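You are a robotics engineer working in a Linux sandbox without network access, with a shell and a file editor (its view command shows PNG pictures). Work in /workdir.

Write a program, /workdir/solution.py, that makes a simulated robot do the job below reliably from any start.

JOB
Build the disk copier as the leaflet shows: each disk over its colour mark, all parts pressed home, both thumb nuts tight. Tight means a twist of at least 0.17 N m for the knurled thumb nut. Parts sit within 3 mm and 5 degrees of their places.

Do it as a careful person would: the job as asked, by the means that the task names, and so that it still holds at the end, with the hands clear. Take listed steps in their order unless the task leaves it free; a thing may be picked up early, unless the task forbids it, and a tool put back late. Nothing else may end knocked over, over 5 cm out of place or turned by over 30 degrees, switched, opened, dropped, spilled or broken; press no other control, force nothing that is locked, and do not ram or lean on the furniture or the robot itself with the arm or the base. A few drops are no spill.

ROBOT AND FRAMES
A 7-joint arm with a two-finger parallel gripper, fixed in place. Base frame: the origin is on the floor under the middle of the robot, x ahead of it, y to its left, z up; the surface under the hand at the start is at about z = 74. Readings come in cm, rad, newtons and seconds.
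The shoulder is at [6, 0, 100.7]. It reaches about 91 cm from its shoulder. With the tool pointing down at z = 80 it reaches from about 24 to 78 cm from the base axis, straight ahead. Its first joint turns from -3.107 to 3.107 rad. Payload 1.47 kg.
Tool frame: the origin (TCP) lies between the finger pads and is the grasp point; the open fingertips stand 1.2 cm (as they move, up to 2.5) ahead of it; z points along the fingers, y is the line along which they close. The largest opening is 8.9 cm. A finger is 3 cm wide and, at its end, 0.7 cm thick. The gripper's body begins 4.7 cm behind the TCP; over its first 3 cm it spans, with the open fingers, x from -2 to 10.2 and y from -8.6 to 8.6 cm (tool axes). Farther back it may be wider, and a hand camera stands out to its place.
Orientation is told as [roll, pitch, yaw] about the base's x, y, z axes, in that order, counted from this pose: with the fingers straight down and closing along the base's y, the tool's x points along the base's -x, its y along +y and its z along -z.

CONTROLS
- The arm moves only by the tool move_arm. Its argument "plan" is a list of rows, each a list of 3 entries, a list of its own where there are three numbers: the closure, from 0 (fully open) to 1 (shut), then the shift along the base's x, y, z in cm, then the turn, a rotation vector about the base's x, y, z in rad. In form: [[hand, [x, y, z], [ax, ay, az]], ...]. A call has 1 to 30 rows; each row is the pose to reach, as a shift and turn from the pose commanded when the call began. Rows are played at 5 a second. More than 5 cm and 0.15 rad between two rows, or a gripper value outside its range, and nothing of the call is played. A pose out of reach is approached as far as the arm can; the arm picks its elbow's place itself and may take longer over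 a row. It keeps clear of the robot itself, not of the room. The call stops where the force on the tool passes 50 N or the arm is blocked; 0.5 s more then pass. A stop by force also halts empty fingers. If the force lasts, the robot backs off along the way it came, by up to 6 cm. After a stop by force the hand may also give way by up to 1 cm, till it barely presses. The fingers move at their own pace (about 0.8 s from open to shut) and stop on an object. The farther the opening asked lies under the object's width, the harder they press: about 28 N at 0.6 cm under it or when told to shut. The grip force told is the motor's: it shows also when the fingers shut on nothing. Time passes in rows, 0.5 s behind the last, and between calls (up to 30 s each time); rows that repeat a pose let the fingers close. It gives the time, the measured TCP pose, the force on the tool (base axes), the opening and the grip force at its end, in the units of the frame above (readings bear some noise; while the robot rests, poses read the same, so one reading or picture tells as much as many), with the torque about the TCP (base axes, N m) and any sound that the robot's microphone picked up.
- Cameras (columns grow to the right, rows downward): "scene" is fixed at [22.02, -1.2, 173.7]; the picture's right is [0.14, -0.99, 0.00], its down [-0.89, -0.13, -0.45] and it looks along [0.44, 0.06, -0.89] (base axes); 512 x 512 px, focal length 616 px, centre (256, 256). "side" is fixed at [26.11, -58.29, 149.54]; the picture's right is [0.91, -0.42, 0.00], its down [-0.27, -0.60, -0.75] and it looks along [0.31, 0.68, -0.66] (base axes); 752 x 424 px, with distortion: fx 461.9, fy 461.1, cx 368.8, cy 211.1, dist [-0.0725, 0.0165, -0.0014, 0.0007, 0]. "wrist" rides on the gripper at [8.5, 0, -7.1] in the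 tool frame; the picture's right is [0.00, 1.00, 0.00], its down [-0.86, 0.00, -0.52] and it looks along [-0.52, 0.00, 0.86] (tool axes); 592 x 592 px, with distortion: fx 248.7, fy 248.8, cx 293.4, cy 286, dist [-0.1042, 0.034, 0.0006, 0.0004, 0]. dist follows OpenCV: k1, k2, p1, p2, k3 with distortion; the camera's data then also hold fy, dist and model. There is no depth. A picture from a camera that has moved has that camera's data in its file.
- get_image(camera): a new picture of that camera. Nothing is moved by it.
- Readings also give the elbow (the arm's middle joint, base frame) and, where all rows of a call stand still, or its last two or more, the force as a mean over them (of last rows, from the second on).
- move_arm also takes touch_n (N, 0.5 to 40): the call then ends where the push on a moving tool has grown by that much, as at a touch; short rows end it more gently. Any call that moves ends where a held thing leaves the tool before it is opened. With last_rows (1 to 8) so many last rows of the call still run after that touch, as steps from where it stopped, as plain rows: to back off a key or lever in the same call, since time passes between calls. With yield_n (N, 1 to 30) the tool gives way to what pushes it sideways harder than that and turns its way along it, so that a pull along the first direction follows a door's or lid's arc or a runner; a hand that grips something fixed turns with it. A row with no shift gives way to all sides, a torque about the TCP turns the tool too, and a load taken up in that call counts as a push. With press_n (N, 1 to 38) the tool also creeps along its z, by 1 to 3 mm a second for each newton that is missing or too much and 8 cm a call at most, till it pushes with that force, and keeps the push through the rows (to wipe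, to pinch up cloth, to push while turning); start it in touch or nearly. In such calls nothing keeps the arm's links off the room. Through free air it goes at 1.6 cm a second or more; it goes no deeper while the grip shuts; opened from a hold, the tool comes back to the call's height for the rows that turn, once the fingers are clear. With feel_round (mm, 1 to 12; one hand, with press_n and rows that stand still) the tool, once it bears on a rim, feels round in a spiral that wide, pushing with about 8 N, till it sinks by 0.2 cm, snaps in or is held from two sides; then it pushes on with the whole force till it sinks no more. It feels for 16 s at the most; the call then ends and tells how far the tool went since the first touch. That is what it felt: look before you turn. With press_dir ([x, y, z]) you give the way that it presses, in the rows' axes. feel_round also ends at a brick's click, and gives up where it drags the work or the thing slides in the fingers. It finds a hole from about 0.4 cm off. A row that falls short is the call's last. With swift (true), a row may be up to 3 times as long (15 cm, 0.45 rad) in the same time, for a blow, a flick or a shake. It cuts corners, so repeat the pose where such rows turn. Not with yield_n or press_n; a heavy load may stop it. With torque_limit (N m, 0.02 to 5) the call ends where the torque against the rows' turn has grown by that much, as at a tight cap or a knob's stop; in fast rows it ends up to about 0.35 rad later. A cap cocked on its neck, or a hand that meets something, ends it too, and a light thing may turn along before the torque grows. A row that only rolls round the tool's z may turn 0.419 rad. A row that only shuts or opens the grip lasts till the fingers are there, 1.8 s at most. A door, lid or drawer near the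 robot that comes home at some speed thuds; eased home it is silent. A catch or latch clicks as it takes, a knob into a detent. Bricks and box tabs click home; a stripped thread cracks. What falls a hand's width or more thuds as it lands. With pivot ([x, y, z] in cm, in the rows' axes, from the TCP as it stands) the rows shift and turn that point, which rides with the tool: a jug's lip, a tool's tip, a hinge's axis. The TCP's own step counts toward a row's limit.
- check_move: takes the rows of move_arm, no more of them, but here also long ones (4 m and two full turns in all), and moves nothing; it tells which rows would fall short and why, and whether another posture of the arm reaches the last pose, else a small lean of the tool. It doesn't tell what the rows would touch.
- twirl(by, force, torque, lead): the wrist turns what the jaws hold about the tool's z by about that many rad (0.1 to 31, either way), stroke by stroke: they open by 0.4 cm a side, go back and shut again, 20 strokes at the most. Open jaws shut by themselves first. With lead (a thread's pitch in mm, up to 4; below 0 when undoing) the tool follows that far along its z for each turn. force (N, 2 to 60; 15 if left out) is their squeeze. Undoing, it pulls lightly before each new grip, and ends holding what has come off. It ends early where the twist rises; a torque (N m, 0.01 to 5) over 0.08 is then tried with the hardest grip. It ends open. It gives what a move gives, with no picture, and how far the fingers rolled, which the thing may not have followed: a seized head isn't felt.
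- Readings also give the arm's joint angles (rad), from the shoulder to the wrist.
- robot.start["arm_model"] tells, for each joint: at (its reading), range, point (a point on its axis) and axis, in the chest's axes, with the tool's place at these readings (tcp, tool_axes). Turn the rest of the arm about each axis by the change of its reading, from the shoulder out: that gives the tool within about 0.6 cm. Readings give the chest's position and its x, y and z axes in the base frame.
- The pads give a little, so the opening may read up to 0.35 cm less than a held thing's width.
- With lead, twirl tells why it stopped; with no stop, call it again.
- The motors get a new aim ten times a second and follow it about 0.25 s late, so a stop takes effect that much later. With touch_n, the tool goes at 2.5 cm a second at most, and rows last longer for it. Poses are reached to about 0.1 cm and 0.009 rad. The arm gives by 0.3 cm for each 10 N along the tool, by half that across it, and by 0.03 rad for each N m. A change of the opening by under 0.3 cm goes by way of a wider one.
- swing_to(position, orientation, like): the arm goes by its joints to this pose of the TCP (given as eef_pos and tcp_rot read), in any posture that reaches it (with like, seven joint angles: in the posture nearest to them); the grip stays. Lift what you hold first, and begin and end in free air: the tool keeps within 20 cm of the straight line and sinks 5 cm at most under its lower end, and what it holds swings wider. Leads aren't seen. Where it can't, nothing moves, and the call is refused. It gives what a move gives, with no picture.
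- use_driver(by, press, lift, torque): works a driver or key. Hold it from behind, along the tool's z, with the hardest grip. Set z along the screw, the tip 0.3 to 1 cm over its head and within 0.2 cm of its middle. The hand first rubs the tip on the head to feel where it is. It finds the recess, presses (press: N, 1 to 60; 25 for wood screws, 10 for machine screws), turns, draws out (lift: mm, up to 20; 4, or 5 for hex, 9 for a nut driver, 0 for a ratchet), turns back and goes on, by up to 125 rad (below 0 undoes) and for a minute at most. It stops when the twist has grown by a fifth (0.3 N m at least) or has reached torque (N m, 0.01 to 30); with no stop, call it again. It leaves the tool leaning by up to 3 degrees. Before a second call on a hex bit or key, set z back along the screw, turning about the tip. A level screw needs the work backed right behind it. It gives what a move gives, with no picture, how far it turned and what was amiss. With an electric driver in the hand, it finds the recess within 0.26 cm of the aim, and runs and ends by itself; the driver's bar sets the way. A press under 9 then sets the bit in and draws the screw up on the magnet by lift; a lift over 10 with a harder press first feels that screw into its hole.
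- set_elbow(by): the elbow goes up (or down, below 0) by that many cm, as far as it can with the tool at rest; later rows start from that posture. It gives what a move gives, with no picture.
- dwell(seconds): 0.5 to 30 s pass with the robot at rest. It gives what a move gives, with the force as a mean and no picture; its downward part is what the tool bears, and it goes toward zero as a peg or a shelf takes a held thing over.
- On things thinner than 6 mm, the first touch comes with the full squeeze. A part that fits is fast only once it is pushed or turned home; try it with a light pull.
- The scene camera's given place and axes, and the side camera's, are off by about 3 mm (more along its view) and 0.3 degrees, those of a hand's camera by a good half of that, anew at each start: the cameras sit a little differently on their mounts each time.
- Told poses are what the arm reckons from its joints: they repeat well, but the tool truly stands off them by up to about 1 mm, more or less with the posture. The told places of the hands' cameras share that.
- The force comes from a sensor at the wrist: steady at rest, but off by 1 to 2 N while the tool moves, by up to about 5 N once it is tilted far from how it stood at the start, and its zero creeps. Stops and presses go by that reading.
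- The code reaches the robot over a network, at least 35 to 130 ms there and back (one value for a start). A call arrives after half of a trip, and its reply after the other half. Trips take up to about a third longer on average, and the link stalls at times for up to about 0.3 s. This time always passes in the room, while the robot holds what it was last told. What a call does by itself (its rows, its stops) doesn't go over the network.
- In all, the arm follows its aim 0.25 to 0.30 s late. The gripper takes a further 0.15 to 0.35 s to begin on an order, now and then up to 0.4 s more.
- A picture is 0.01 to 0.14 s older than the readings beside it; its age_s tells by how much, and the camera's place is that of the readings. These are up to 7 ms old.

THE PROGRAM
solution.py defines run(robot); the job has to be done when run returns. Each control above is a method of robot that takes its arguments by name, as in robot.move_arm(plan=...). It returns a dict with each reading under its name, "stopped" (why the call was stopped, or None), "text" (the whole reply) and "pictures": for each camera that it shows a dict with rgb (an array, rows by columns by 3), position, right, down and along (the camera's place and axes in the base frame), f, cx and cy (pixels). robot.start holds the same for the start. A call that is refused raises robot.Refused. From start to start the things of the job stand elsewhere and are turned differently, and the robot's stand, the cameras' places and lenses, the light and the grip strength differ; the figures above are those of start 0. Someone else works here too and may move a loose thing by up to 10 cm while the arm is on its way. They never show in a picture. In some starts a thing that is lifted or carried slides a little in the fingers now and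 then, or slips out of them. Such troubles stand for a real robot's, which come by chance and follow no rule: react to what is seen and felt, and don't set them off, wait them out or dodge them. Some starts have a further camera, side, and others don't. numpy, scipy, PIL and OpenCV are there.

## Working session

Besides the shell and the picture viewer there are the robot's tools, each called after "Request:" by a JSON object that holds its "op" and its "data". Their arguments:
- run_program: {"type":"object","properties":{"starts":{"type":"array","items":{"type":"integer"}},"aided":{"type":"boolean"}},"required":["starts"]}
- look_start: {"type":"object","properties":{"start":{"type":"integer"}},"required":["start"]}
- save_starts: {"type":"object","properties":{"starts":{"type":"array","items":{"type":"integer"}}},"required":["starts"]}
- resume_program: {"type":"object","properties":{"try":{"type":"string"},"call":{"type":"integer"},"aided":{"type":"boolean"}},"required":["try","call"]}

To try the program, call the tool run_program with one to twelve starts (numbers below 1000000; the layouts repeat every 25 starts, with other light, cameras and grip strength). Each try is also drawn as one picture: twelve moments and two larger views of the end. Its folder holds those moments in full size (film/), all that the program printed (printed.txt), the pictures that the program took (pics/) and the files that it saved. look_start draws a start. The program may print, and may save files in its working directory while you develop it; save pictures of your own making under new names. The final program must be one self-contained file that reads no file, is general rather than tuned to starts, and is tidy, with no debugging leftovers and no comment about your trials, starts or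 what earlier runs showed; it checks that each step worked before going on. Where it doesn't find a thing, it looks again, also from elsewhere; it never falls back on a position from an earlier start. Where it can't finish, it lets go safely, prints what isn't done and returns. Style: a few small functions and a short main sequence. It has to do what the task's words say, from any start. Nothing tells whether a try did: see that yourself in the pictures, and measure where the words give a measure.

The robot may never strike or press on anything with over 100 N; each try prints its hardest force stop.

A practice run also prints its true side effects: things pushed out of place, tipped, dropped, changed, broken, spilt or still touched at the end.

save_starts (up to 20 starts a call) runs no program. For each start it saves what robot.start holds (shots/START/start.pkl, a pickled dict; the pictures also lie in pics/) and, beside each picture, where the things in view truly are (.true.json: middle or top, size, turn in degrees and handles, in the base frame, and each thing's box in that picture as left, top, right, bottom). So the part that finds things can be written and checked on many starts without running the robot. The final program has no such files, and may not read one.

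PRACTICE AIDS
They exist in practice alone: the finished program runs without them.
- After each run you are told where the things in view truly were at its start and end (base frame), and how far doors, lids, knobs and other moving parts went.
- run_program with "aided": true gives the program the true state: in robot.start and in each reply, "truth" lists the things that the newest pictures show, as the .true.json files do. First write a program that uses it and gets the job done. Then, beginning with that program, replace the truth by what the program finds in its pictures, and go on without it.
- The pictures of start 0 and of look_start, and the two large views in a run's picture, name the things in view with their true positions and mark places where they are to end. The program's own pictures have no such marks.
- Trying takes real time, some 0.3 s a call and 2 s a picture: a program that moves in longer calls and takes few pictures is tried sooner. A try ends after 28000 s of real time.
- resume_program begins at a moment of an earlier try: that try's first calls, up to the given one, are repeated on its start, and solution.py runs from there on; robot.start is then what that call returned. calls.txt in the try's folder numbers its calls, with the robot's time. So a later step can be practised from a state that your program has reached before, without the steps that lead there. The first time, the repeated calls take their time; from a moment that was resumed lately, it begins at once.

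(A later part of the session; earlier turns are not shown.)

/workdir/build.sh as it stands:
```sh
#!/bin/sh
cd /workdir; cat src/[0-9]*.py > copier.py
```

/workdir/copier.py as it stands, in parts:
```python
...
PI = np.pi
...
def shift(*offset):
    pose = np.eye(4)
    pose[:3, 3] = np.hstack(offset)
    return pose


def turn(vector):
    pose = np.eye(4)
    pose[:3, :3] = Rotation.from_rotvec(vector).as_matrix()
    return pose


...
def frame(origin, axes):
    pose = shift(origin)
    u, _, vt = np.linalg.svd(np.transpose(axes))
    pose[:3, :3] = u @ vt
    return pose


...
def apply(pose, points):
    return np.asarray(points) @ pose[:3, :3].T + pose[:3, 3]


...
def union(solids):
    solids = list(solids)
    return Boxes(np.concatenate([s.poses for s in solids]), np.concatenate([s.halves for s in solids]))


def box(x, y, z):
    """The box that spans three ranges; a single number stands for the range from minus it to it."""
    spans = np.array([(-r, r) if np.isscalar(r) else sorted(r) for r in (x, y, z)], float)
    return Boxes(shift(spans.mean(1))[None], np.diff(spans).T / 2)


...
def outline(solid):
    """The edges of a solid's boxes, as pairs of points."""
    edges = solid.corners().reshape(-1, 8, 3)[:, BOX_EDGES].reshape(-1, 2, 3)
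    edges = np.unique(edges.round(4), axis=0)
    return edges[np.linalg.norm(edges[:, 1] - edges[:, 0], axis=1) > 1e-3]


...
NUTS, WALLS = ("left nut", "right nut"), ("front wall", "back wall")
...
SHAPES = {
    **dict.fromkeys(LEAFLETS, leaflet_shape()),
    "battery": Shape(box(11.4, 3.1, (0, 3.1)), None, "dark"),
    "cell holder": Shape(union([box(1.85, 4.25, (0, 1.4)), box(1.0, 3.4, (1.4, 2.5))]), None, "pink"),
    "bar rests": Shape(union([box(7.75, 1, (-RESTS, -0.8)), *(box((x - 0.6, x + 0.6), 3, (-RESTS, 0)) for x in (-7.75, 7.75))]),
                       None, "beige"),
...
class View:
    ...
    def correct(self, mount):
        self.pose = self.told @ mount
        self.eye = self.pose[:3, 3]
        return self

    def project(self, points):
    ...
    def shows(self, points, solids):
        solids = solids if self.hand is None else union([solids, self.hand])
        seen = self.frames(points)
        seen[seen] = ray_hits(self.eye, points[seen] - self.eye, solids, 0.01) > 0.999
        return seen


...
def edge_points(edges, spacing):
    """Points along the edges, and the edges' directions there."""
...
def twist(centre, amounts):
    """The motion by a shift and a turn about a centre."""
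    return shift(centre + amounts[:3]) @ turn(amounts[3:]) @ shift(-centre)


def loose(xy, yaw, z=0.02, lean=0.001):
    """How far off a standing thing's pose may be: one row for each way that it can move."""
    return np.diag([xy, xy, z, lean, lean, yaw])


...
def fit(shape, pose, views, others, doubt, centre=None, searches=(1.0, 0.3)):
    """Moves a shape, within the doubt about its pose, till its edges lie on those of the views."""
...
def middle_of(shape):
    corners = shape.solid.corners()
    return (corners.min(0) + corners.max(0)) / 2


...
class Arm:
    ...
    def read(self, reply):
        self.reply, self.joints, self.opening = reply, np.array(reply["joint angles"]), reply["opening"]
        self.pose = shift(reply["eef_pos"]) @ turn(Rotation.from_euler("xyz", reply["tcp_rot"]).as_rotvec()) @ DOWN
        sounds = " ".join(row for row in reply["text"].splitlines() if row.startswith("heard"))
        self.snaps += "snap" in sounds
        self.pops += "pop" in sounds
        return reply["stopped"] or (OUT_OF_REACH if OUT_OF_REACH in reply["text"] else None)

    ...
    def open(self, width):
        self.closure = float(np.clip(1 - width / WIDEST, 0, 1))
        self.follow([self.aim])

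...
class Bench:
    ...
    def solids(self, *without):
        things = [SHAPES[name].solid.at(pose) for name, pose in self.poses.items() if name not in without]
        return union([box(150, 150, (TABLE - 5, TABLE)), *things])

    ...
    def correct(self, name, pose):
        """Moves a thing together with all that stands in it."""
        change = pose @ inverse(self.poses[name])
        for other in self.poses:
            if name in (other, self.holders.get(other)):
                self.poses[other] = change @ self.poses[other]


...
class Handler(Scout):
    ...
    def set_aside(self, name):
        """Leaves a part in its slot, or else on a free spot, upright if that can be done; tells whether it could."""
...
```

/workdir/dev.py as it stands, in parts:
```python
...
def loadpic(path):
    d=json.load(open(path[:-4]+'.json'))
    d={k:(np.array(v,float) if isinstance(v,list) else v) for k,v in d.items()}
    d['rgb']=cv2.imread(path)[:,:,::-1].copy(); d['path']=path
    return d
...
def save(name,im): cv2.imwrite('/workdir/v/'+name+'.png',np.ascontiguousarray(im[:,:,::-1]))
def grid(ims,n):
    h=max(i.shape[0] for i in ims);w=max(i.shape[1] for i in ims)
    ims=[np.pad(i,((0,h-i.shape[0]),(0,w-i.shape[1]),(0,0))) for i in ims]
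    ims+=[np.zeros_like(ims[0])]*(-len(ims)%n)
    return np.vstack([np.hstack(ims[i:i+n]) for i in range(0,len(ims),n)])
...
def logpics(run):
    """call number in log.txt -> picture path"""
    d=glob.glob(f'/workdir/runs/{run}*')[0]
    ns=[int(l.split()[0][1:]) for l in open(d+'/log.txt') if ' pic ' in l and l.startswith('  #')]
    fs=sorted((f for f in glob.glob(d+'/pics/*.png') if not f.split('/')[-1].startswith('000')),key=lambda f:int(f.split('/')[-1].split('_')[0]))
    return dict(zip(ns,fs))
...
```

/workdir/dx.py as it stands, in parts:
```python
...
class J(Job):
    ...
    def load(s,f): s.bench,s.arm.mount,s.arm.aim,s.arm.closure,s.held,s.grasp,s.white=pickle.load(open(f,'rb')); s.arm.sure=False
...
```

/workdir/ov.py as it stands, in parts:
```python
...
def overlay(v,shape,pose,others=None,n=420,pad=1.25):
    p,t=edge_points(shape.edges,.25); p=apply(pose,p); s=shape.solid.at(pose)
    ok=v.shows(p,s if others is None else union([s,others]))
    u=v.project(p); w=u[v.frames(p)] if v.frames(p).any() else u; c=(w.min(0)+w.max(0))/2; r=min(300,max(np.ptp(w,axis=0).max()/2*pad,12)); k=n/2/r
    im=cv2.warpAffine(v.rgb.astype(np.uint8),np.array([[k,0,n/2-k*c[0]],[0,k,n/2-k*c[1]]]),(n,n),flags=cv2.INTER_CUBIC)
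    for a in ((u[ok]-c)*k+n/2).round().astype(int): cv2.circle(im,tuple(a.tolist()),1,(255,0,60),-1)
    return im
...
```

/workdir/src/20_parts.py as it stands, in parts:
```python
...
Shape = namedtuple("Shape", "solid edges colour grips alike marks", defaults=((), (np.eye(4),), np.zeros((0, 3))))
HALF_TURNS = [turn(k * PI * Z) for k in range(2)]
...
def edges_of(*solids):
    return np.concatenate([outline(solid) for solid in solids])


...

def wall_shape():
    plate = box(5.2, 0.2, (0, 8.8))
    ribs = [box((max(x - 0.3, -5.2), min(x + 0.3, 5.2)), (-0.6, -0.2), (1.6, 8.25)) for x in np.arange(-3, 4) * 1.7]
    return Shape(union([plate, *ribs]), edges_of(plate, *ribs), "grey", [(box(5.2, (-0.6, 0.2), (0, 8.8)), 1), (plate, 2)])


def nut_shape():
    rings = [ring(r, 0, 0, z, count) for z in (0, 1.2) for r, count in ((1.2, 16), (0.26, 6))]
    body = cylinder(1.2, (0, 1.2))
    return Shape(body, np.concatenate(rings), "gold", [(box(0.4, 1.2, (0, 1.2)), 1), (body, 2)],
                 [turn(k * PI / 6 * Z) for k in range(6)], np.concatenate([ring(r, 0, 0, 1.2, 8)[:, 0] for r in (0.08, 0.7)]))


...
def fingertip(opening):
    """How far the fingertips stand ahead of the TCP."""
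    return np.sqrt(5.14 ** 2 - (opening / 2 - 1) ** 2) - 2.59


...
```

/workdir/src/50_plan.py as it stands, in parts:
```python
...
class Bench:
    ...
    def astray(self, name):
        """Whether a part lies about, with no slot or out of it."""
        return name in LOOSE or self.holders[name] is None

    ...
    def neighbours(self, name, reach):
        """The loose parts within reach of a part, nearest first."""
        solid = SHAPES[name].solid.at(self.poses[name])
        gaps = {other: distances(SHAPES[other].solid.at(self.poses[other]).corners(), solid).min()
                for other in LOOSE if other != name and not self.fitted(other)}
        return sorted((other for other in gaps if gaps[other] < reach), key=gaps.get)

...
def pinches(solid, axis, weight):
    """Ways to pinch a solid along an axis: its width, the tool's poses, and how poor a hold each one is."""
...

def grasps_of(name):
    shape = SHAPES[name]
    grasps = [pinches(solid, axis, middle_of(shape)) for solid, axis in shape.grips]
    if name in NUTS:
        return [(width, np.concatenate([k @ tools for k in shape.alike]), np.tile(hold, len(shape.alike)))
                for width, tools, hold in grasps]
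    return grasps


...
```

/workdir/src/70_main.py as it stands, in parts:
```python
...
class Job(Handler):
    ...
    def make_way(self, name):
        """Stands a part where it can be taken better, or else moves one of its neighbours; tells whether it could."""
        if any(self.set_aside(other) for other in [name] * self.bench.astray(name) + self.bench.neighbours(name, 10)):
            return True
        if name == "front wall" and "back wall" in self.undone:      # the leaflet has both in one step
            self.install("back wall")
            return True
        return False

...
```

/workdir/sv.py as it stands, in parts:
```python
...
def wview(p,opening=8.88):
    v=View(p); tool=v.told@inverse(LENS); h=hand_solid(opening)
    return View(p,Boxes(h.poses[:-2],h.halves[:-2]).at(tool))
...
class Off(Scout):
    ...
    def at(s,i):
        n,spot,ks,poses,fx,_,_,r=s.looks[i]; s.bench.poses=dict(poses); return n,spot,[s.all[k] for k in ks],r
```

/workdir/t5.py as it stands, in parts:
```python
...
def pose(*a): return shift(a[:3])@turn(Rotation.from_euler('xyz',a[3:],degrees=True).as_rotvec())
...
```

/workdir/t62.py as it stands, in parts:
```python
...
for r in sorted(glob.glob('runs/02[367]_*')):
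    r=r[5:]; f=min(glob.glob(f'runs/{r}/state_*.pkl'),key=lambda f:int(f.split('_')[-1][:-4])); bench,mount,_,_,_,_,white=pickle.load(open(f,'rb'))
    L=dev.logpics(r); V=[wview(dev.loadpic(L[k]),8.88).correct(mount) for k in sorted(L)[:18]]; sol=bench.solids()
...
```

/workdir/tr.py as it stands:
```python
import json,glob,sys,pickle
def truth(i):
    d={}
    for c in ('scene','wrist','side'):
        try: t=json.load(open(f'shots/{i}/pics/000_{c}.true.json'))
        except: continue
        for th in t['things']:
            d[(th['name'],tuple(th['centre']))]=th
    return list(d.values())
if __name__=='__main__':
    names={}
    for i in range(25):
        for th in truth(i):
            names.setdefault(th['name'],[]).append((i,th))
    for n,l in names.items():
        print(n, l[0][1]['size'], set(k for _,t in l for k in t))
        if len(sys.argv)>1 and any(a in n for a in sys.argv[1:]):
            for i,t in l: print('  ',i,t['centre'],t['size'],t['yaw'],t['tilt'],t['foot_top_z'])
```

```bash
cd /workdir && for s in 326 335 346; do echo "== $s"; grep -B5 "PRINT.*not where it was" runs/028_start$s/log.txt | sed 's/ M \[[^]]*\]//; s/ J \[.*//' | cut -c1-170; done; echo; grep -B14 "PRINT.*did not get" runs/028_start326/log.txt | head -15 | sed 's/ J \[.*//' | cut -c1-200;  grep -B7 "PRINT.*did not get" runs/028_start335/log.txt | sed 's/ J \[.*//' | cut -c1-200
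```

```text
== 326
PLAN back wall 11.48 0.8 [-5.12, -0.2, 5.81, 0.0, -52.5, 0.0] 0 cpu 0.5
  #269 move_arm {'n': 12, 'd': [2.63, -4.39, 0.6]} t 624.5 [56.51, -5.4, 93.33] F [0.6, 0.3, -0.8] o 8.88 0.0
  #270 move_arm {'n': 3, 'd': [0.0, 0.0, 0.0]} t 626.7 [56.51, -5.4, 93.32] F [0.7, 0.3, -0.9] o 1.64 0.0
  #271 pic wrist
refit back wall [-0.0, 0.44, 0.01, -0.14, -0.0, 0.0] 0.29 269 T [-0.46, 0.1, 0.02] yaw -7.7 tilt 90
PRINT Trouble with the back wall: the back wall is not where it was.
== 335
  #250 move_arm {'n': 3, 'd': [0.0, 0.0, 0.0]} t 616.7 [62.59, 21.85, 83.63] F [-0.1, 0.1, 0.1] o 1.36 0.1
  #251 move_arm {'n': 5, 'd': [0.0, 0.0, 3.64]} t 618.4 [62.57, 21.8, 87.27] F [-0.1, 0.3, -0.3] o 1.36 0.0
  #252 pic wrist
refit rack [0.02, 0.06, -0.0, 0.0, 0.0, 0.04] 0.77 218
refit back wall [0.0, 0.12, -0.0, -0.18, -0.0, 0.06] 0.34 184 T [-0.27, -0.07, -0.0] yaw -0.2 tilt 1
PRINT Trouble with the back wall: the back wall is not where it was.
== 346
  #225 move_arm {'n': 13, 'd': [1.94, -8.85, 0.62]} t 513.8 [46.97, -15.62, 93.33] F [-0.2, 0.1, -0.1] o 8.88 0.0
  #226 swing_to {} t 515.0 [47.0, -15.5, 93.3] F [0.0, 0.5, -0.1] o 8.88 0.1
  #227 move_arm {'n': 3, 'd': [0.0, 0.0, 0.0]} t 517.0 [47.0, -15.49, 93.3] F [0.1, 0.4, -0.2] o 1.64 0.0
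  #228 pic wrist
refit back wall [0.0, 0.46, 0.13, -0.23, -0.0, 0.0] 0.29 317 T [-0.41, 0.04, 0.02] yaw 5.7 tilt 90
PRINT Trouble with the back wall: the back wall is not where it was.
--
  #422 move_arm {'n': 17, 'd': [-2.79, -39.33, 2.1]} t 950.7 [46.7, -15.59, 94.01] F [-0.2, 0.4, 0.1] o 1.88 0.1
  #423 swing_to {} t 951.9 [46.72, -15.59, 93.95] F [-0.2, 0.4, -0.5] o 1.88 0.0
  #424 move_arm {'n': 3, 'd': [0.0, 0.0, 0.0]} t 953.1 [46.72, -15.6, 93.95] F [0.0, 0.3, -0.1] o 1.56 0.0
  #425 pic wrist
refit back wall [0.0, 0.47, 0.18, 0.39, 0.0, -0.0] 0.34 329 T [-0.47, 0.13, 0.01] yaw 52.7 tilt 90
PRINT Trouble with the back wall: the back wall is not where it was.

locate back wall [61.  17.4 80.6] 4 1.36 [54.35, 17.66, 77.28, 90.04, -0.17, 90.29] T [0.05, -0.09, 0.02] yaw -0.3 tilt 90 cpu 17.8
FOUND back wall [54.35, 17.66, 77.28, 90.04, -0.17, 90.29] None T [0.05, -0.09, 0.02] yaw -0.3 tilt 90
PLAN back wall inf 0 None None cpu 0.0
ASIDE back wall
PLAN back wall inf 0 None None cpu 0.0
PLAN back wall 8.76 8.8 [-0.18, 1.03, 4.4, 90.0, 0.0, -120.0] 3 cpu 0.7
  #176 move_arm {'n': 15, 'd': [2.53, -2.36, -2.68]} t 406.9 [58.73, 17.46, 93.92] F [1.3, 0.4, -0.9] M [0.1, 0.09, 0.17] o 0.4 0.1
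  #177 move_arm {'n': 3, 'd': [0.0, 0.0, 0.0]} t 409.0 [58.73, 17.46, 93.92] F [1.3, 0.4, -1.0] M [0.11, 0.09, 0.17] o 8.88 0.1
  #178 pic wrist
refit back wall [-0.03, -0.0, -0.03, 0.0, 0.21, -0.0] 0.84 49 T [0.08, -0.07, 0.02] yaw -0.5 tilt 90
  #179 move_arm {'n': 7, 'd': [-0.03, -0.01, -14.15]} t 411.2 [58.76, 17.51, 79.77] F [1.6, 0.0, -1.0] M [0.14, 0.11, 0.21] o 8.88 0.1
  #180 pic wrist
refit back wall [0.02, -0.0, 0.01, -0.0, -0.15, -0.0] 0.81 94 T [0.07, -0.08, 0.02] yaw -0.3 tilt 90
  #181 move_arm {'touch_n': 6, 'n': 4, 'd': [0.65, 0.01, -0.84]} t 412.9 [59.2, 17.5, 78.88] F [0.9, -0.2, -0.7] M [0.12, 0.09, 0.18] o 8.88 0.0 stopped in row 4: touch the 
PRINT Trouble with the back wall: the fingers did not get the back wall.
refit front wall [0.03, 0.0, -0.07, -0.0, -0.18, 0.0] 0.66 368 T [-0.01, -0.03, 0.01] yaw -0.4 tilt 90
  #618 move_arm {'n': 6, 'd': [0.04, 0.07, -12.64]} t 1438.8 [51.36, -27.46, 80.11] F [0.2, -0.4, -0.2] M [0.06, 0.03, 0.02] o 8.89 0.0
  #619 pic wrist
refit front wall [0.03, -0.0, -0.0, -0.0, -0.17, -0.0] 0.43 729 T [1.49, 2.56, 0.01] yaw 1.4 tilt 90
  #620 move_arm {'touch_n': 6, 'n': 5, 'd': [-0.42, -0.39, -2.16]} t 1441.4 [50.92, -27.78, 78.02] F [0.3, -0.3, -0.4] M [0.04, 0.03, 0.03] o 8.89 0.0
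  #621 move_arm {'touch_n': 6, 'n': 7, 'd': [0.43, 0.42, 0.0]} t 1443.4 [51.34, -27.37, 78.04] F [0.0, -0.3, -0.4] M [0.05, 0.0, 0.02] o 8.89 0.1
  #622 move_arm {'touch_n': 6, 'n': 29, 'd': [0.3, 0.3, -0.66]} t 1449.2 [51.73, -27.09, 77.85] F [-0.5, -0.7, 1.3] M [0.11, -0.04, 0.02] o 8.93 0.8 stopped in row 26: touch the
PRINT Trouble with the front wall: the fingers did not get the front wall.
```

```bash
cd /workdir && cat ov.py sv.py | head -60; cat > t68.py <<'E'
from fd import *
import glob
out=[]
for r,k,n,p in (('028_start326',271,'back wall',[56.75,0.41,79.18,-82.46,89.97,-172.98]),('028_start346',228,'back wall',[47.27,-5.61,79.18,-95.44,89.98,174.08]),('028_start335',252,'back wall',[62.71,22.64,74.34,0.73,-0.11,-90.02])):
    b,mount,*_=pickle.load(open(sorted(glob.glob(f'runs/{r}/state_*'))[0],'rb')); pose=shift(p[:3])@turn(Rotation.from_euler('xyz',np.radians(p[3:])).as_rotvec())
    v=wview(dev.loadpic(dev.logpics(r)[k]),1.6).correct(mount); sh=SHAPES[n]
    m=fit(sh,pose,[v],b.solids(*WALLS),loose(0.02,0.002),searches=()); print(m.share,m.count)
    pts,_=edge_points(sh.edges,0.15); w=apply(pose,pts); s=v.shows(w,sh.solid.at(pose)); uv=v.project(w[s]); c=uv.mean(0).astype(int); x0,y0=max(c[0]-60,0),max(c[1]-100,0)
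    im=cv2.resize(v.rgb[y0:y0+200,x0:x0+120],None,fx=4,fy=4,interpolation=cv2.INTER_CUBIC); im2=im.copy()
    for u in uv: cv2.circle(im2,tuple(((u-(x0,y0)+.5)*4).astype(int).tolist()),1,(255,0,0),-1)
    out+=[im[:,110:370],im2[:,110:370]]
dev.save('a',dev.grid(out,6))
E
python3 t68.py
```

```text
from copier import *
import dev
def overlay(v,shape,pose,others=None,n=420,pad=1.25):
    p,t=edge_points(shape.edges,.25); p=apply(pose,p); s=shape.solid.at(pose)
    ok=v.shows(p,s if others is None else union([s,others]))
    u=v.project(p); w=u[v.frames(p)] if v.frames(p).any() else u; c=(w.min(0)+w.max(0))/2; r=min(300,max(np.ptp(w,axis=0).max()/2*pad,12)); k=n/2/r
    im=cv2.warpAffine(v.rgb.astype(np.uint8),np.array([[k,0,n/2-k*c[0]],[0,k,n/2-k*c[1]]]),(n,n),flags=cv2.INTER_CUBIC)
    for a in ((u[ok]-c)*k+n/2).round().astype(int): cv2.circle(im,tuple(a.tolist()),1,(255,0,60),-1)
    return im
def show(T): return np.r_[T[:3,3],np.degrees(Rotation.from_matrix(T[:3,:3]).as_euler('xyz'))].round(2).tolist()
"""survey data set"""
from tw import *
from tr import truth
import dev
STARTS=[102,131,158,111,138,165,116,142,103,130,162,123]
def wview(p,opening=8.88):
    v=View(p); tool=v.told@inverse(LENS); h=hand_solid(opening)
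    return View(p,Boxes(h.poses[:-2],h.halves[:-2]).at(tool))
def views(s,run='018'): return [wview(p) for p in dev.pics(f'{run}_start{s}')[1:]]
import pickle,glob
class Off(Scout):
    def __init__(s,run):
        s.d=glob.glob(f'/workdir/runs/{run}')[0]; s.looks=pickle.load(open(s.d+'/looks.pkl','rb')); s.held=None
        n,spot,ks,poses,fx,s.mount,s.white,r=s.looks[0]
        s.all=[wview(p,1.0 if k>45 else 8.88).correct(s.mount) for k,p in enumerate(dev.pics(run))]; s.views=s.all[1:min(ks)]
        s.bench=Bench(); s.at(0)
        s.T=truth(int(s.d.split('start')[1])%25)
    def at(s,i):
        n,spot,ks,poses,fx,_,_,r=s.looks[i]; s.bench.poses=dict(poses); return n,spot,[s.all[k] for k in ks],r
0.2651481638228259 299
0.49168367682670194 210
0.4007471330768119 153
```

View /workdir/v/a.png

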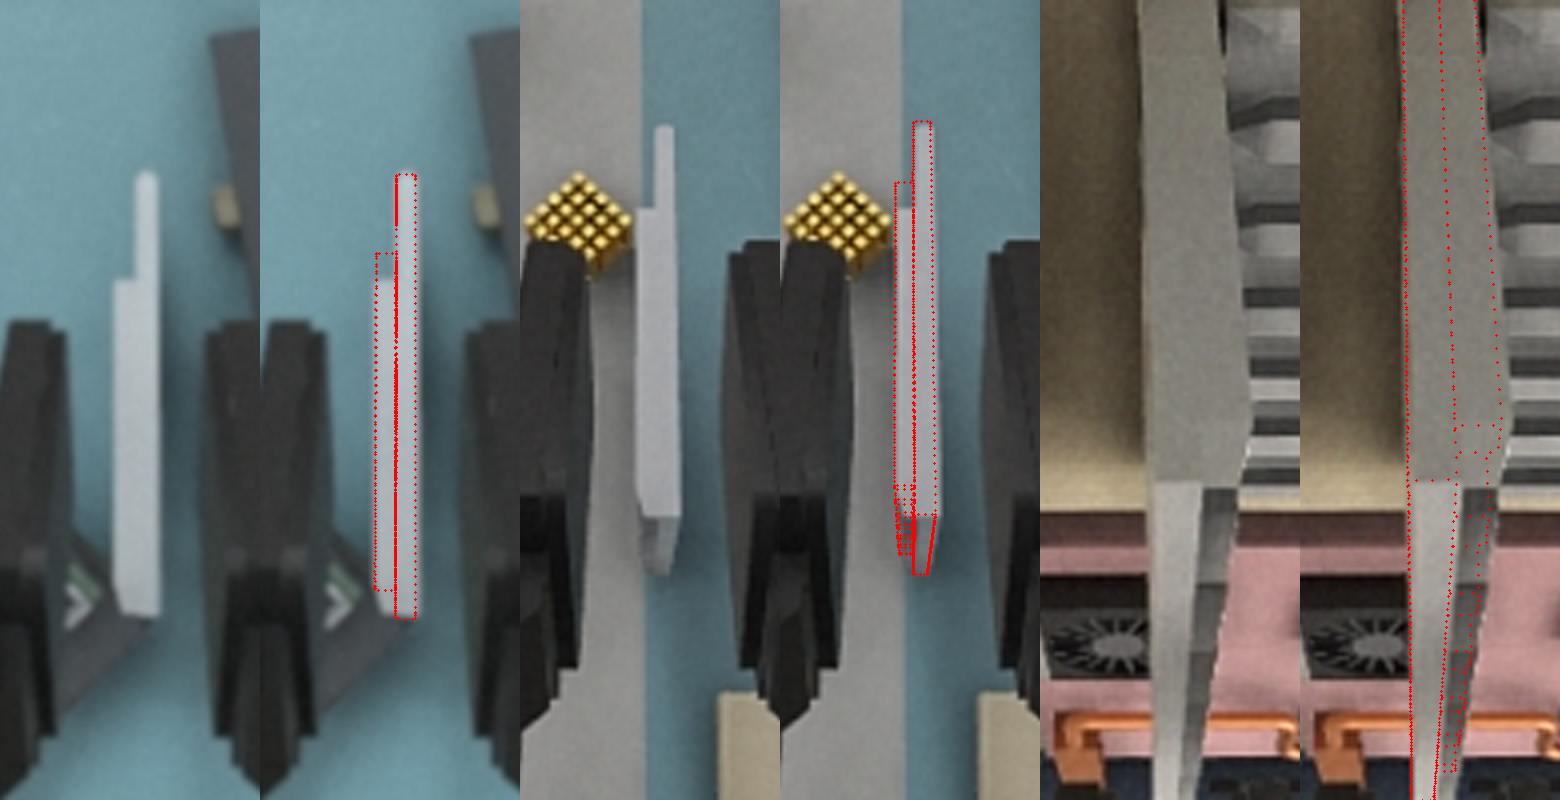

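```bash
cd /workdir && python3 - <<'E'
s=open('src/20_parts.py').read(); a=s.index('def wall_shape'); b=s.index('def nut_shape')
s=s[:a]+'''def wall_shape():
    plate = box(5.2, 0.2, (0, 8.8))
    ribs = [box((max(x - 0.3, -5.2), min(x + 0.3, 5.2)), (-0.6, -0.1), (2.2, 8.25)) for x in np.arange(-3, 4) * 1.7]
    edges = np.minimum(edges_of(*ribs), (9, -0.2, 9))
    edges = np.concatenate([outline(plate), edges])
    seams = ((abs(edges[..., 0]) > 5.1) & (edges[..., 1] == -0.2)).all(1)
    return Shape(union([plate, *ribs]), edges[~seams], "grey", [(box(5.2, (-0.6, 0.2), (0, 8.8)), 1)])


'''+s[b:]
open('src/20_parts.py','w').write(s)
E
./build.sh; python3 t68.py; grep -n "^ENDS" -A14 runs/028_start335/log.txt | grep "pic\|ENDS" | head -20 | cut -c1-120
```

```text
0.7809357781890488 63
0.6326539516696652 145
0.46812758211149075 127
280:ENDS back wall [58.42, -3.46, 79.2, 135.0, 90.0, 0.0]
287-  #223 pic wrist
289-  #225 pic wrist
291-  #227 pic wrist
293-  #229 pic wrist
295:ENDS -> [52.32, -9.79, 79.17, -60.67, -89.99, -74.58] T [-0.0, -0.05, 0.03] yaw 28.6 tilt 90
304-  #235 pic wrist
307-  #237 pic wrist
447:ENDS front wall [54.31, -24.23, 75.99, -90.0, 0.0, 135.0]
450-  #341 pic wrist
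452-  #343 pic wrist
455-  #346 pic wrist
458-  #349 pic wrist
460:ENDS -> [54.4, -24.2, 75.97, -90.0, 0.01, 134.73] T [0.03, 0.0, 0.03] yaw 0.3 tilt 90
469-  #353 pic wrist
472-  #355 pic wrist
485:ENDS front wall [54.31, -24.23, 75.99, -90.0, 0.0, 135.0]
488-  #368 pic wrist
490-  #370 pic wrist
493-  #373 pic wrist
```

```bash
cd /workdir && cat > t69.py <<'E'
from fd import *
import glob
out=[]
for r,ks,n,p in (('028_start335',(341,343,346),'front wall',[54.4,-24.2,75.97,-90.0,0.01,134.73]),('028_start335',(223,225,227),'back wall',[52.32,-9.79,79.17,-60.67,-89.99,-74.58])):
    b,mount,*_=pickle.load(open(sorted(glob.glob(f'runs/{r}/state_*'))[0],'rb')); pose=shift(p[:3])@turn(Rotation.from_euler('xyz',np.radians(p[3:])).as_rotvec())
    V=[wview(dev.loadpic(dev.logpics(r)[k]),8.8).correct(mount) for k in ks]; sh=SHAPES[n]
    for a in (PI,0):
        m=fit(sh,pose@twist(middle_of(sh),np.r_[0,0,0,a*Y]),V,b.solids(*WALLS),loose(0.2,0.02)); print(m.share,m.count)
    out+=[overlay(v,sh,m.pose,n=500) for v in V]
dev.save('a',dev.grid(out,3))
E
python3 t69.py
```

```text
0.5901170876614419 1239
0.7853222660265464 1241
0.6371559496793664 565
0.7412095839101241 591
```

View /workdir/v/a.png

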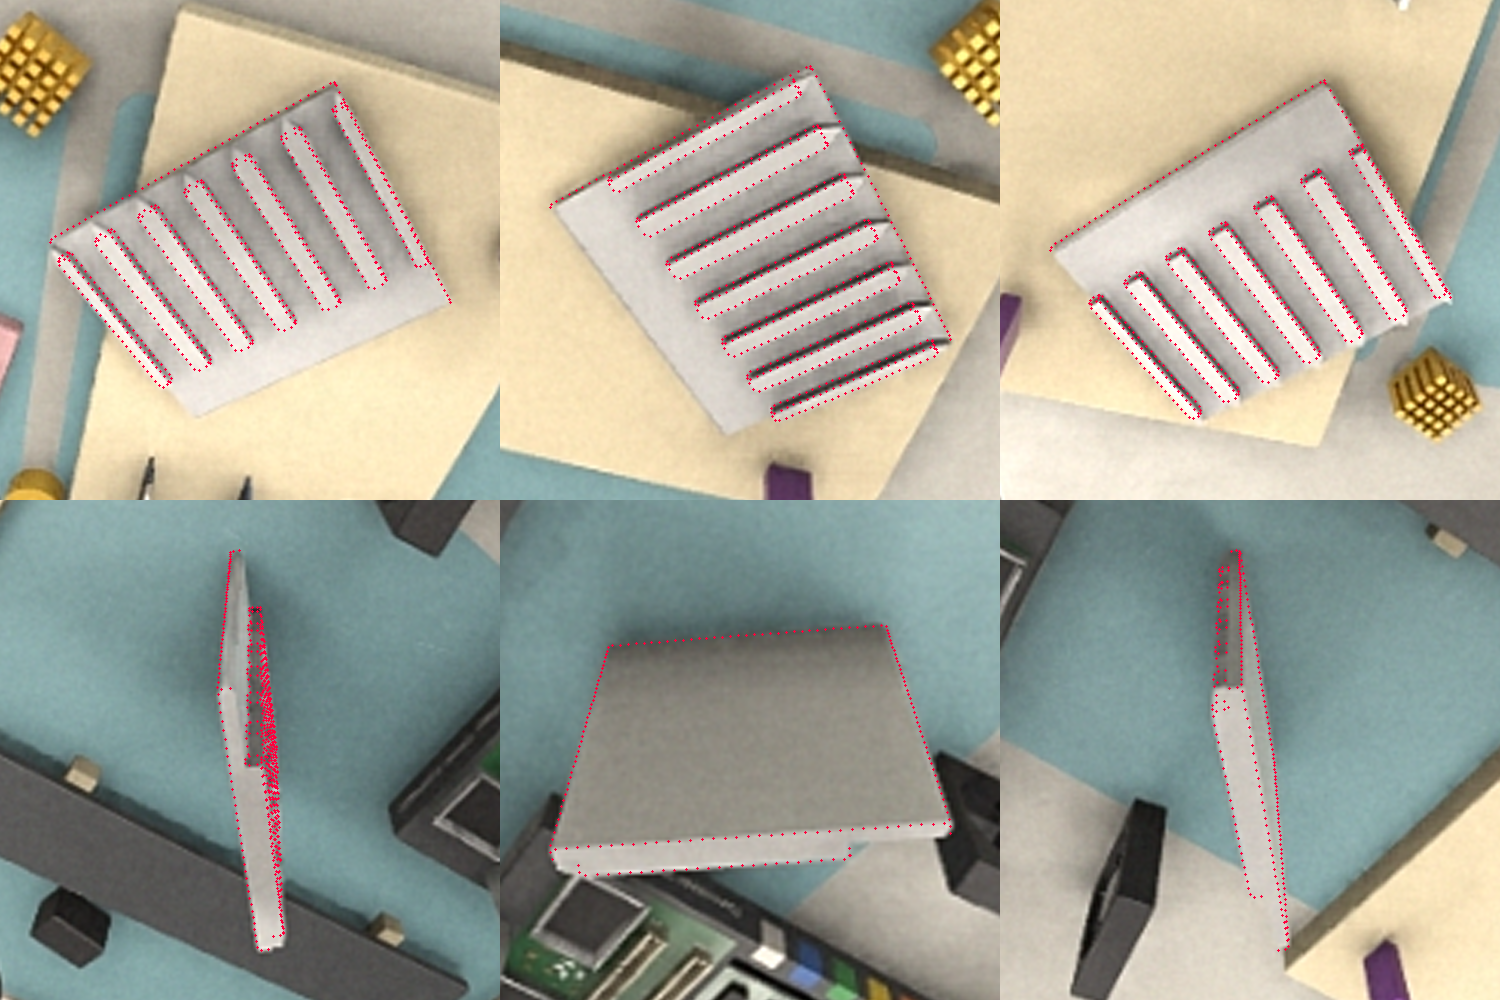

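```bash
cd /workdir && python3 - <<'E'
def sub(f,a,b):
    s=open(f).read(); assert s.count(a)==1,(f,a,s.count(a)); open(f,'w').write(s.replace(a,b))
sub('src/20_parts.py','''    edges = np.minimum(edges_of(*ribs), (9, -0.2, 9))
    edges = np.concatenate([outline(plate), edges])
    seams = ((abs(edges[..., 0]) > 5.1) & (edges[..., 1] == -0.2)).all(1)
''','''    edges = np.concatenate([outline(plate), np.minimum(edges_of(*ribs), (9, -0.2, 9))])
    seams = (abs(edges[..., 0].mean(1)) > 5.1) & (edges[..., 1] == -0.2).all(1)
''')
sub('src/50_plan.py','''def grasps_of(name):
    shape = SHAPES[name]
    grasps = [pinches(solid, axis, middle_of(shape)) for solid, axis in shape.grips]
''','''def straddling_grasps():
    """The grasps across a wall that lies on either face, with the fingertips just clear of the floor."""
    tools, hold = [], []
    for (up, y), lean, x in itertools.product(((Y, -0.38), (-Y, 0.07)), np.arange(-8, 9) * PI / 24, np.arange(-7, 8) / 2):
        along = apply(turn(lean * Z), -up)
        side = np.cross(Z, along)
        tip = frame((x, y, 4.4) + 1.5 * np.sign(side @ up) * side, [side, Z, along])
        tools += [tip @ shift(0, 0, -fingertip(8.8)) @ flip for flip in HALF_TURNS]
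        hold += 2 * [4 + 1.5 * abs(x)]
    return 8.8, np.array(tools), np.array(hold)


def grasps_of(name):
    shape = SHAPES[name]
    grasps = [pinches(solid, axis, middle_of(shape)) for solid, axis in shape.grips]
    if name in WALLS:
        return grasps + [straddling_grasps()]
''')
sub('src/70_main.py','''        if any(self.set_aside(other) for other in [name] * self.bench.astray(name) + self.bench.neighbours(name, 10)):
            return True
''','''        if self.bench.astray(name) and self.set_aside(name):
            return True
''')
sub('src/70_main.py','''            return True
        return False

    def prepare''','''            return True
        return any(self.set_aside(other) for other in self.bench.neighbours(name, 10))

    def prepare''')
E
./build.sh; python3 t68.py; python3 t69.py; awk '/FOUND back wall \[47.25/{f=1} f' runs/028_start346/log.txt | head -60 | sed 's/ M \[[^]]*\]//; s/ J \[.*//' | cut -c1-180
```

```text
0.7837831708234544 81
0.6691218512575889 164
0.49524796978581176 140
0.6092417418697509 1234
0.7836026265321235 1235
0.6507046836540021 558
0.7385066085651866 580
FOUND back wall [47.25, -5.6, 79.19, -94.92, 89.99, 174.72] None T [0.07, -0.1, 0.01] yaw 6.3 tilt 90
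PLAN back wall 7.03 0.8 [-0.83, -0.2, 8.77, 0.0, -37.5, 0.0] 0 cpu 0.1
ASIDE back wall
PLAN back wall 7.95 0.8 [-0.88, -0.2, 9.93, 0.0, -30.0, 0.0] 0 cpu 0.1
  #271 move_arm {'n': 13, 'd': [2.84, -11.08, -2.83]} t 636.0 [46.93, -15.58, 93.99] F [0.1, 0.3, 0.1] o 2.16 0.1
  #272 swing_to {} t 637.2 [46.99, -15.48, 93.91] F [0.2, 0.2, -0.4] o 2.16 0.1
  #273 move_arm {'n': 3, 'd': [0.0, 0.0, 0.0]} t 638.8 [46.99, -15.51, 93.94] F [0.0, 0.2, -0.4] o 1.56 0.0
  #274 pic wrist
refit back wall [0.0, -0.32, 0.03, -0.21, 0.0, 0.0] 0.52 159 T [0.38, -0.08, 0.01] yaw 13.1 tilt 90
  #275 move_arm {'n': 5, 'd': [-0.29, -0.03, -7.28]} t 640.5 [46.77, -15.58, 86.82] F [-0.1, 0.1, 4.5] o 1.56 0.1
  #276 pic wrist
refit back wall [-0.0, 0.01, 0.03, -0.06, 0.0, 0.01] 0.52 371 T [0.37, -0.05, 0.01] yaw 53.1 tilt 90
  #277 move_arm {'touch_n': 6, 'n': 9, 'd': [0.02, -0.03, -6.62]} t 644.4 [46.7, -15.59, 80.09] F [0.0, 0.2, 0.0] o 1.56 0.0
  #278 move_arm {'n': 3, 'd': [0.0, 0.0, 0.0]} t 646.2 [46.7, -15.6, 80.09] F [0.1, 0.3, 0.1] o 0.84 28.4
  #279 move_arm {'n': 6, 'd': [0.0, 0.0, 2.5]} t 648.0 [46.67, -15.56, 82.61] F [0.3, 0.4, -0.9] o 0.84 27.3
  #280 move_arm {'n': 26, 'd': [12.86, 39.15, 18.78]} t 653.9 [59.57, 23.59, 101.33] F [0.0, -0.2, -0.6] o 0.84 27.9
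  #281 pic wrist
inhand same [0.5, 0.47, 0.48]  T [0.09, -0.08, 0.01] yaw -0.5 tilt 0
refit rack [-0.05, 0.07, -0.0, 0.0, 0.0, 0.02] 0.95 91
  #282 move_arm {'n': 6, 'd': [0.06, 0.06, -12.1]} t 656.0 [59.61, 23.64, 89.18] F [-0.1, -0.2, -0.8] o 0.84 28.1
  #283 move_arm {'touch_n': 6, 'n': 7, 'd': [0.0, 0.0, -2.0]} t 658.0 [59.6, 23.64, 87.23] F [0.1, -0.5, -0.4] o 0.84 28.1
  #284 pic wrist
inhand same [0.5, 0.48, 0.48]  T [0.06, -0.03, 0.01] yaw -0.5 tilt 0
refit rack [0.02, -0.0, -0.0, 0.01, 0.01, 0.04] 0.81 255
  #285 move_arm {'touch_n': 6, 'n': 3, 'd': [-0.01, -0.02, 0.0]} t 659.7 [59.6, 23.64, 87.24] F [0.0, -0.7, -0.4] o 0.84 27.6
  #286 move_arm {'touch_n': 4, 'n': 11, 'd': [0.0, 0.0, -2.2]} t 661.9 [59.65, 23.55, 85.73] F [0.1, -0.1, 0.3] o 0.84 27.9 stopped in row 8: touch the 
  #287 move_arm {'n': 4, 'd': [0.0, 0.0, 1.52]} t 663.3 [59.6, 23.64, 87.21] F [-0.1, -0.4, -0.5] o 0.84 27.4
  #288 move_arm {'n': 4, 'd': [0.0, 0.0, 2.5]} t 664.7 [59.62, 23.65, 89.75] F [0.4, -0.3, -0.5] o 0.84 27.9
  #289 move_arm {'touch_n': 6, 'n': 3, 'd': [0.7, 0.02, 0.0]} t 666.0 [60.33, 23.63, 89.72] F [0.0, -0.4, -0.7] o 0.84 28.4
  #290 move_arm {'touch_n': 4, 'n': 21, 'd': [0.0, 0.0, -4.7]} t 670.3 [60.33, 23.6, 85.72] F [0.0, -0.2, 0.5] o 0.84 28.3 stopped in row 18: touch the
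slide 0.02
  #291 move_arm {'n': 3, 'd': [0.0, 0.0, 1.5]} t 671.5 [60.32, 23.64, 87.23] F [0.2, -0.3, -0.6] o 0.84 28.3
  #292 move_arm {'touch_n': 6, 'n': 3, 'd': [-0.7, -0.02, 0.0]} t 672.8 [59.63, 23.59, 87.2] F [0.1, -0.6, -0.8] o 0.84 27.0
  #293 move_arm {'touch_n': 4, 'n': 11, 'd': [0.0, 0.0, -2.2]} t 675.0 [59.61, 23.57, 85.73] F [0.0, -0.3, 0.2] o 0.84 28.2 stopped in row 8: touch the 
  #294 move_arm {'n': 3, 'd': [0.0, 0.0, 1.49]} t 676.2 [59.63, 23.63, 87.25] F [0.0, -0.3, -0.7] o 0.84 27.6
  #295 move_arm {'touch_n': 6, 'n': 3, 'd': [0.05, 0.06, 0.0]} t 677.4 [59.68, 23.64, 87.24] F [0.2, -0.3, -0.7] o 0.84 28.0
  #296 move_arm {'touch_n': 4, 'n': 11, 'd': [0.0, 0.0, -2.2]} t 679.6 [59.71, 23.64, 85.73] F [-0.1, -0.5, 0.2] o 0.84 28.2 stopped in row 8: touch the 
  #297 move_arm {'n': 3, 'd': [0.0, 0.0, 1.49]} t 680.9 [59.63, 23.72, 87.17] F [0.4, -0.4, -0.7] o 0.84 27.8
  #298 move_arm {'touch_n': 6, 'n': 3, 'd': [-0.16, -0.07, 0.0]} t 682.0 [59.59, 23.57, 87.25] F [0.2, -0.6, -0.5] o 0.84 27.8
  #299 move_arm {'touch_n': 4, 'n': 11, 'd': [0.0, 0.0, -2.2]} t 684.5 [59.51, 23.56, 85.6] F [-0.3, -0.8, 0.0] o 0.84 28.0 stopped in row 9: touch the 
  #300 move_arm {'n': 4, 'd': [0.0, 0.0, 1.62]} t 685.9 [59.51, 23.67, 87.27] F [-0.1, -0.7, -0.8] o 0.84 27.6
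  #301 move_arm {'touch_n': 6, 'n': 3, 'd': [0.21, -0.06, 0.0]} t 687.1 [59.74, 23.59, 87.2] F [-0.3, -0.4, -0.8] o 0.84 28.0
  #302 move_arm {'touch_n': 4, 'n': 11, 'd': [0.0, 0.0, -2.2]} t 689.4 [59.73, 23.54, 85.71] F [-0.1, -0.7, 0.4] o 0.84 27.8 stopped in row 9: touch the 
  #303 move_arm {'n': 4, 'd': [0.0, 0.0, 1.51]} t 690.9 [59.73, 23.57, 87.23] F [0.1, -0.5, -0.4] o 0.84 28.2
  #304 move_arm {'touch_n': 6, 'n': 3, 'd': [-0.14, 0.22, 0.0]} t 692.0 [59.6, 23.74, 87.25] F [0.0, -0.4, -0.6] o 0.84 28.1
  #305 move_arm {'touch_n': 4, 'n': 11, 'd': [0.0, 0.0, -2.2]} t 694.2 [59.58, 23.73, 85.72] F [0.2, -0.6, 0.3] o 0.84 28.1 stopped in row 8: touch the 
  #306 move_arm {'n': 3, 'd': [0.0, 0.0, 1.5]} t 695.5 [59.61, 23.77, 87.18] F [-0.2, -0.4, -0.8] o 0.84 27.6
  #307 move_arm {'touch_n': 6, 'n': 3, 'd': [-0.06, -0.29, 0.0]} t 696.6 [59.52, 23.48, 87.27] F [-0.1, -0.3, -0.7] o 0.84 27.2
  #308 move_arm {'touch_n': 4, 'n': 11, 'd': [0.0, 0.0, -2.2]} t 699.1 [59.51, 23.51, 85.59] F [-0.6, -0.4, 0.5] o 0.84 27.7 stopped in row 9: touch the 
  #309 move_arm {'n': 4, 'd': [0.0, 0.0, 1.63]} t 700.5 [59.54, 23.44, 87.18] F [-0.2, -0.5, -0.7] o 0.84 27.6
  #310 move_arm {'touch_n': 6, 'n': 3, 'd': [0.26, 0.2, 0.0]} t 701.8 [59.8, 23.71, 87.16] F [-0.1, -0.5, -0.8] o 0.84 28.0
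  #311 move_arm {'touch_n': 4, 'n': 11, 'd': [0.0, 0.0, -2.2]} t 704.0 [59.81, 23.71, 85.72] F [-0.2, -0.4, 0.5] o 0.84 27.0 stopped in row 8: touch the 
  #312 move_arm {'n': 3, 'd': [0.0, 0.0, 1.5]} t 705.2 [59.77, 23.69, 87.21] F [-0.2, -0.4, -0.7] o 0.84 27.2
  #313 move_arm {'touch_n': 6, 'n': 3, 'd': [-0.36, 0.03, 0.0]} t 706.5 [59.46, 23.71, 87.18] F [0.3, -0.1, -0.8] o 0.84 27.3
  #314 move_arm {'touch_n': 4, 'n': 11, 'd': [0.0, 0.0, -2.2]} t 708.6 [59.47, 23.72, 85.71] F [0.3, -0.5, 0.4] o 0.84 27.7 stopped in row 8: touch the 
  #315 move_arm {'n': 4, 'd': [0.0, 0.0, 1.51]} t 710.0 [59.45, 23.69, 87.2] F [0.4, -0.2, -0.8] o 0.84 28.2
  #316 move_arm {'touch_n': 6, 'n': 3, 'd': [0.26, -0.28, 0.0]} t 711.2 [59.72, 23.44, 87.18] F [0.3, -0.4, -0.7] o 0.84 28.4
  #317 move_arm {'touch_n': 4, 'n': 11, 'd': [0.0, 0.0, -2.2]} t 713.6 [59.72, 23.43, 85.73] F [0.0, -0.3, 0.5] o 0.84 27.6 stopped in row 9: touch the 
  #318 move_arm {'n': 3, 'd': [0.0, 0.0, 1.49]} t 714.8 [59.68, 23.38, 87.17] F [0.0, -0.2, -0.7] o 0.84 27.5
  #319 move_arm {'touch_n': 6, 'n': 3, 'd': [0.0, 0.41, 0.0]} t 716.0 [59.67, 23.85, 87.2] F [-0.2, -0.3, -0.6] o 0.84 28.0
```

```bash
cd /workdir && ls && wc -l src/*.py copier.py && cat build.sh && cat full.py
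```

```text
__pycache__
b0.pkl
ba.py
build.sh
cal0.pkl
copier.py
dev.py
dev_exec.py
dm.py
drops.py
drops2.py
dv.py
dx.py
ev.sh
ex.py
fd.py
fitb.py
full.py
ih.py
j0.pkl
jf.py
lg.sh
m0.py
ov.py
pics
runs
shots
solution.py
src
src_old_0000
src_old_0230
src_old_0430
src_old_0630
src_old_0750
src_old_2132
st.py
start0
sv.py
t1.py
t10.py
t11.py
t12.py
t2.py
t20.py
t21.py
t22.py
t23.py
t24.py
t25.py
t26.py
t27.py
t27m.py
t28.py
t29.py
t3.py
t30.py
t31.py
t32.py
t33.py
t34.py
t35.py
t4.py
t40.py
t41.py
t42.py
t43.py
t44.py
t45.py
t46.py
t47.py
t48.py
t5.py
t50.py
t51.py
t52.py
t53.py
t54.py
t55.py
t56.py
t57.py
t58.py
t59.py
t6.py
t60.py
t61.py
t62.py
t63.py
t64.py
t65.py
t66.py
t67.py
t68.py
t69.py
t7.py
t8.py
t9.py
tr.py
tw.py
v
   159 src/10_geometry.py
   195 src/20_parts.py
   181 src/30_vision.py
   178 src/35_find.py
   149 src/40_arm.py
   255 src/50_plan.py
   327 src/55_scout.py
   222 src/60_job.py
   168 src/70_main.py
  1834 copier.py
  3668 total
#!/bin/sh
cd /workdir; cat src/[0-9]*.py > copier.py
import sys; sys.path.insert(0,'/workdir')
from dx import *
def main(R,say):
    copier.Job=J; copier.ATTEMPTS=4; copier.run(R)
run=runner(main)
```

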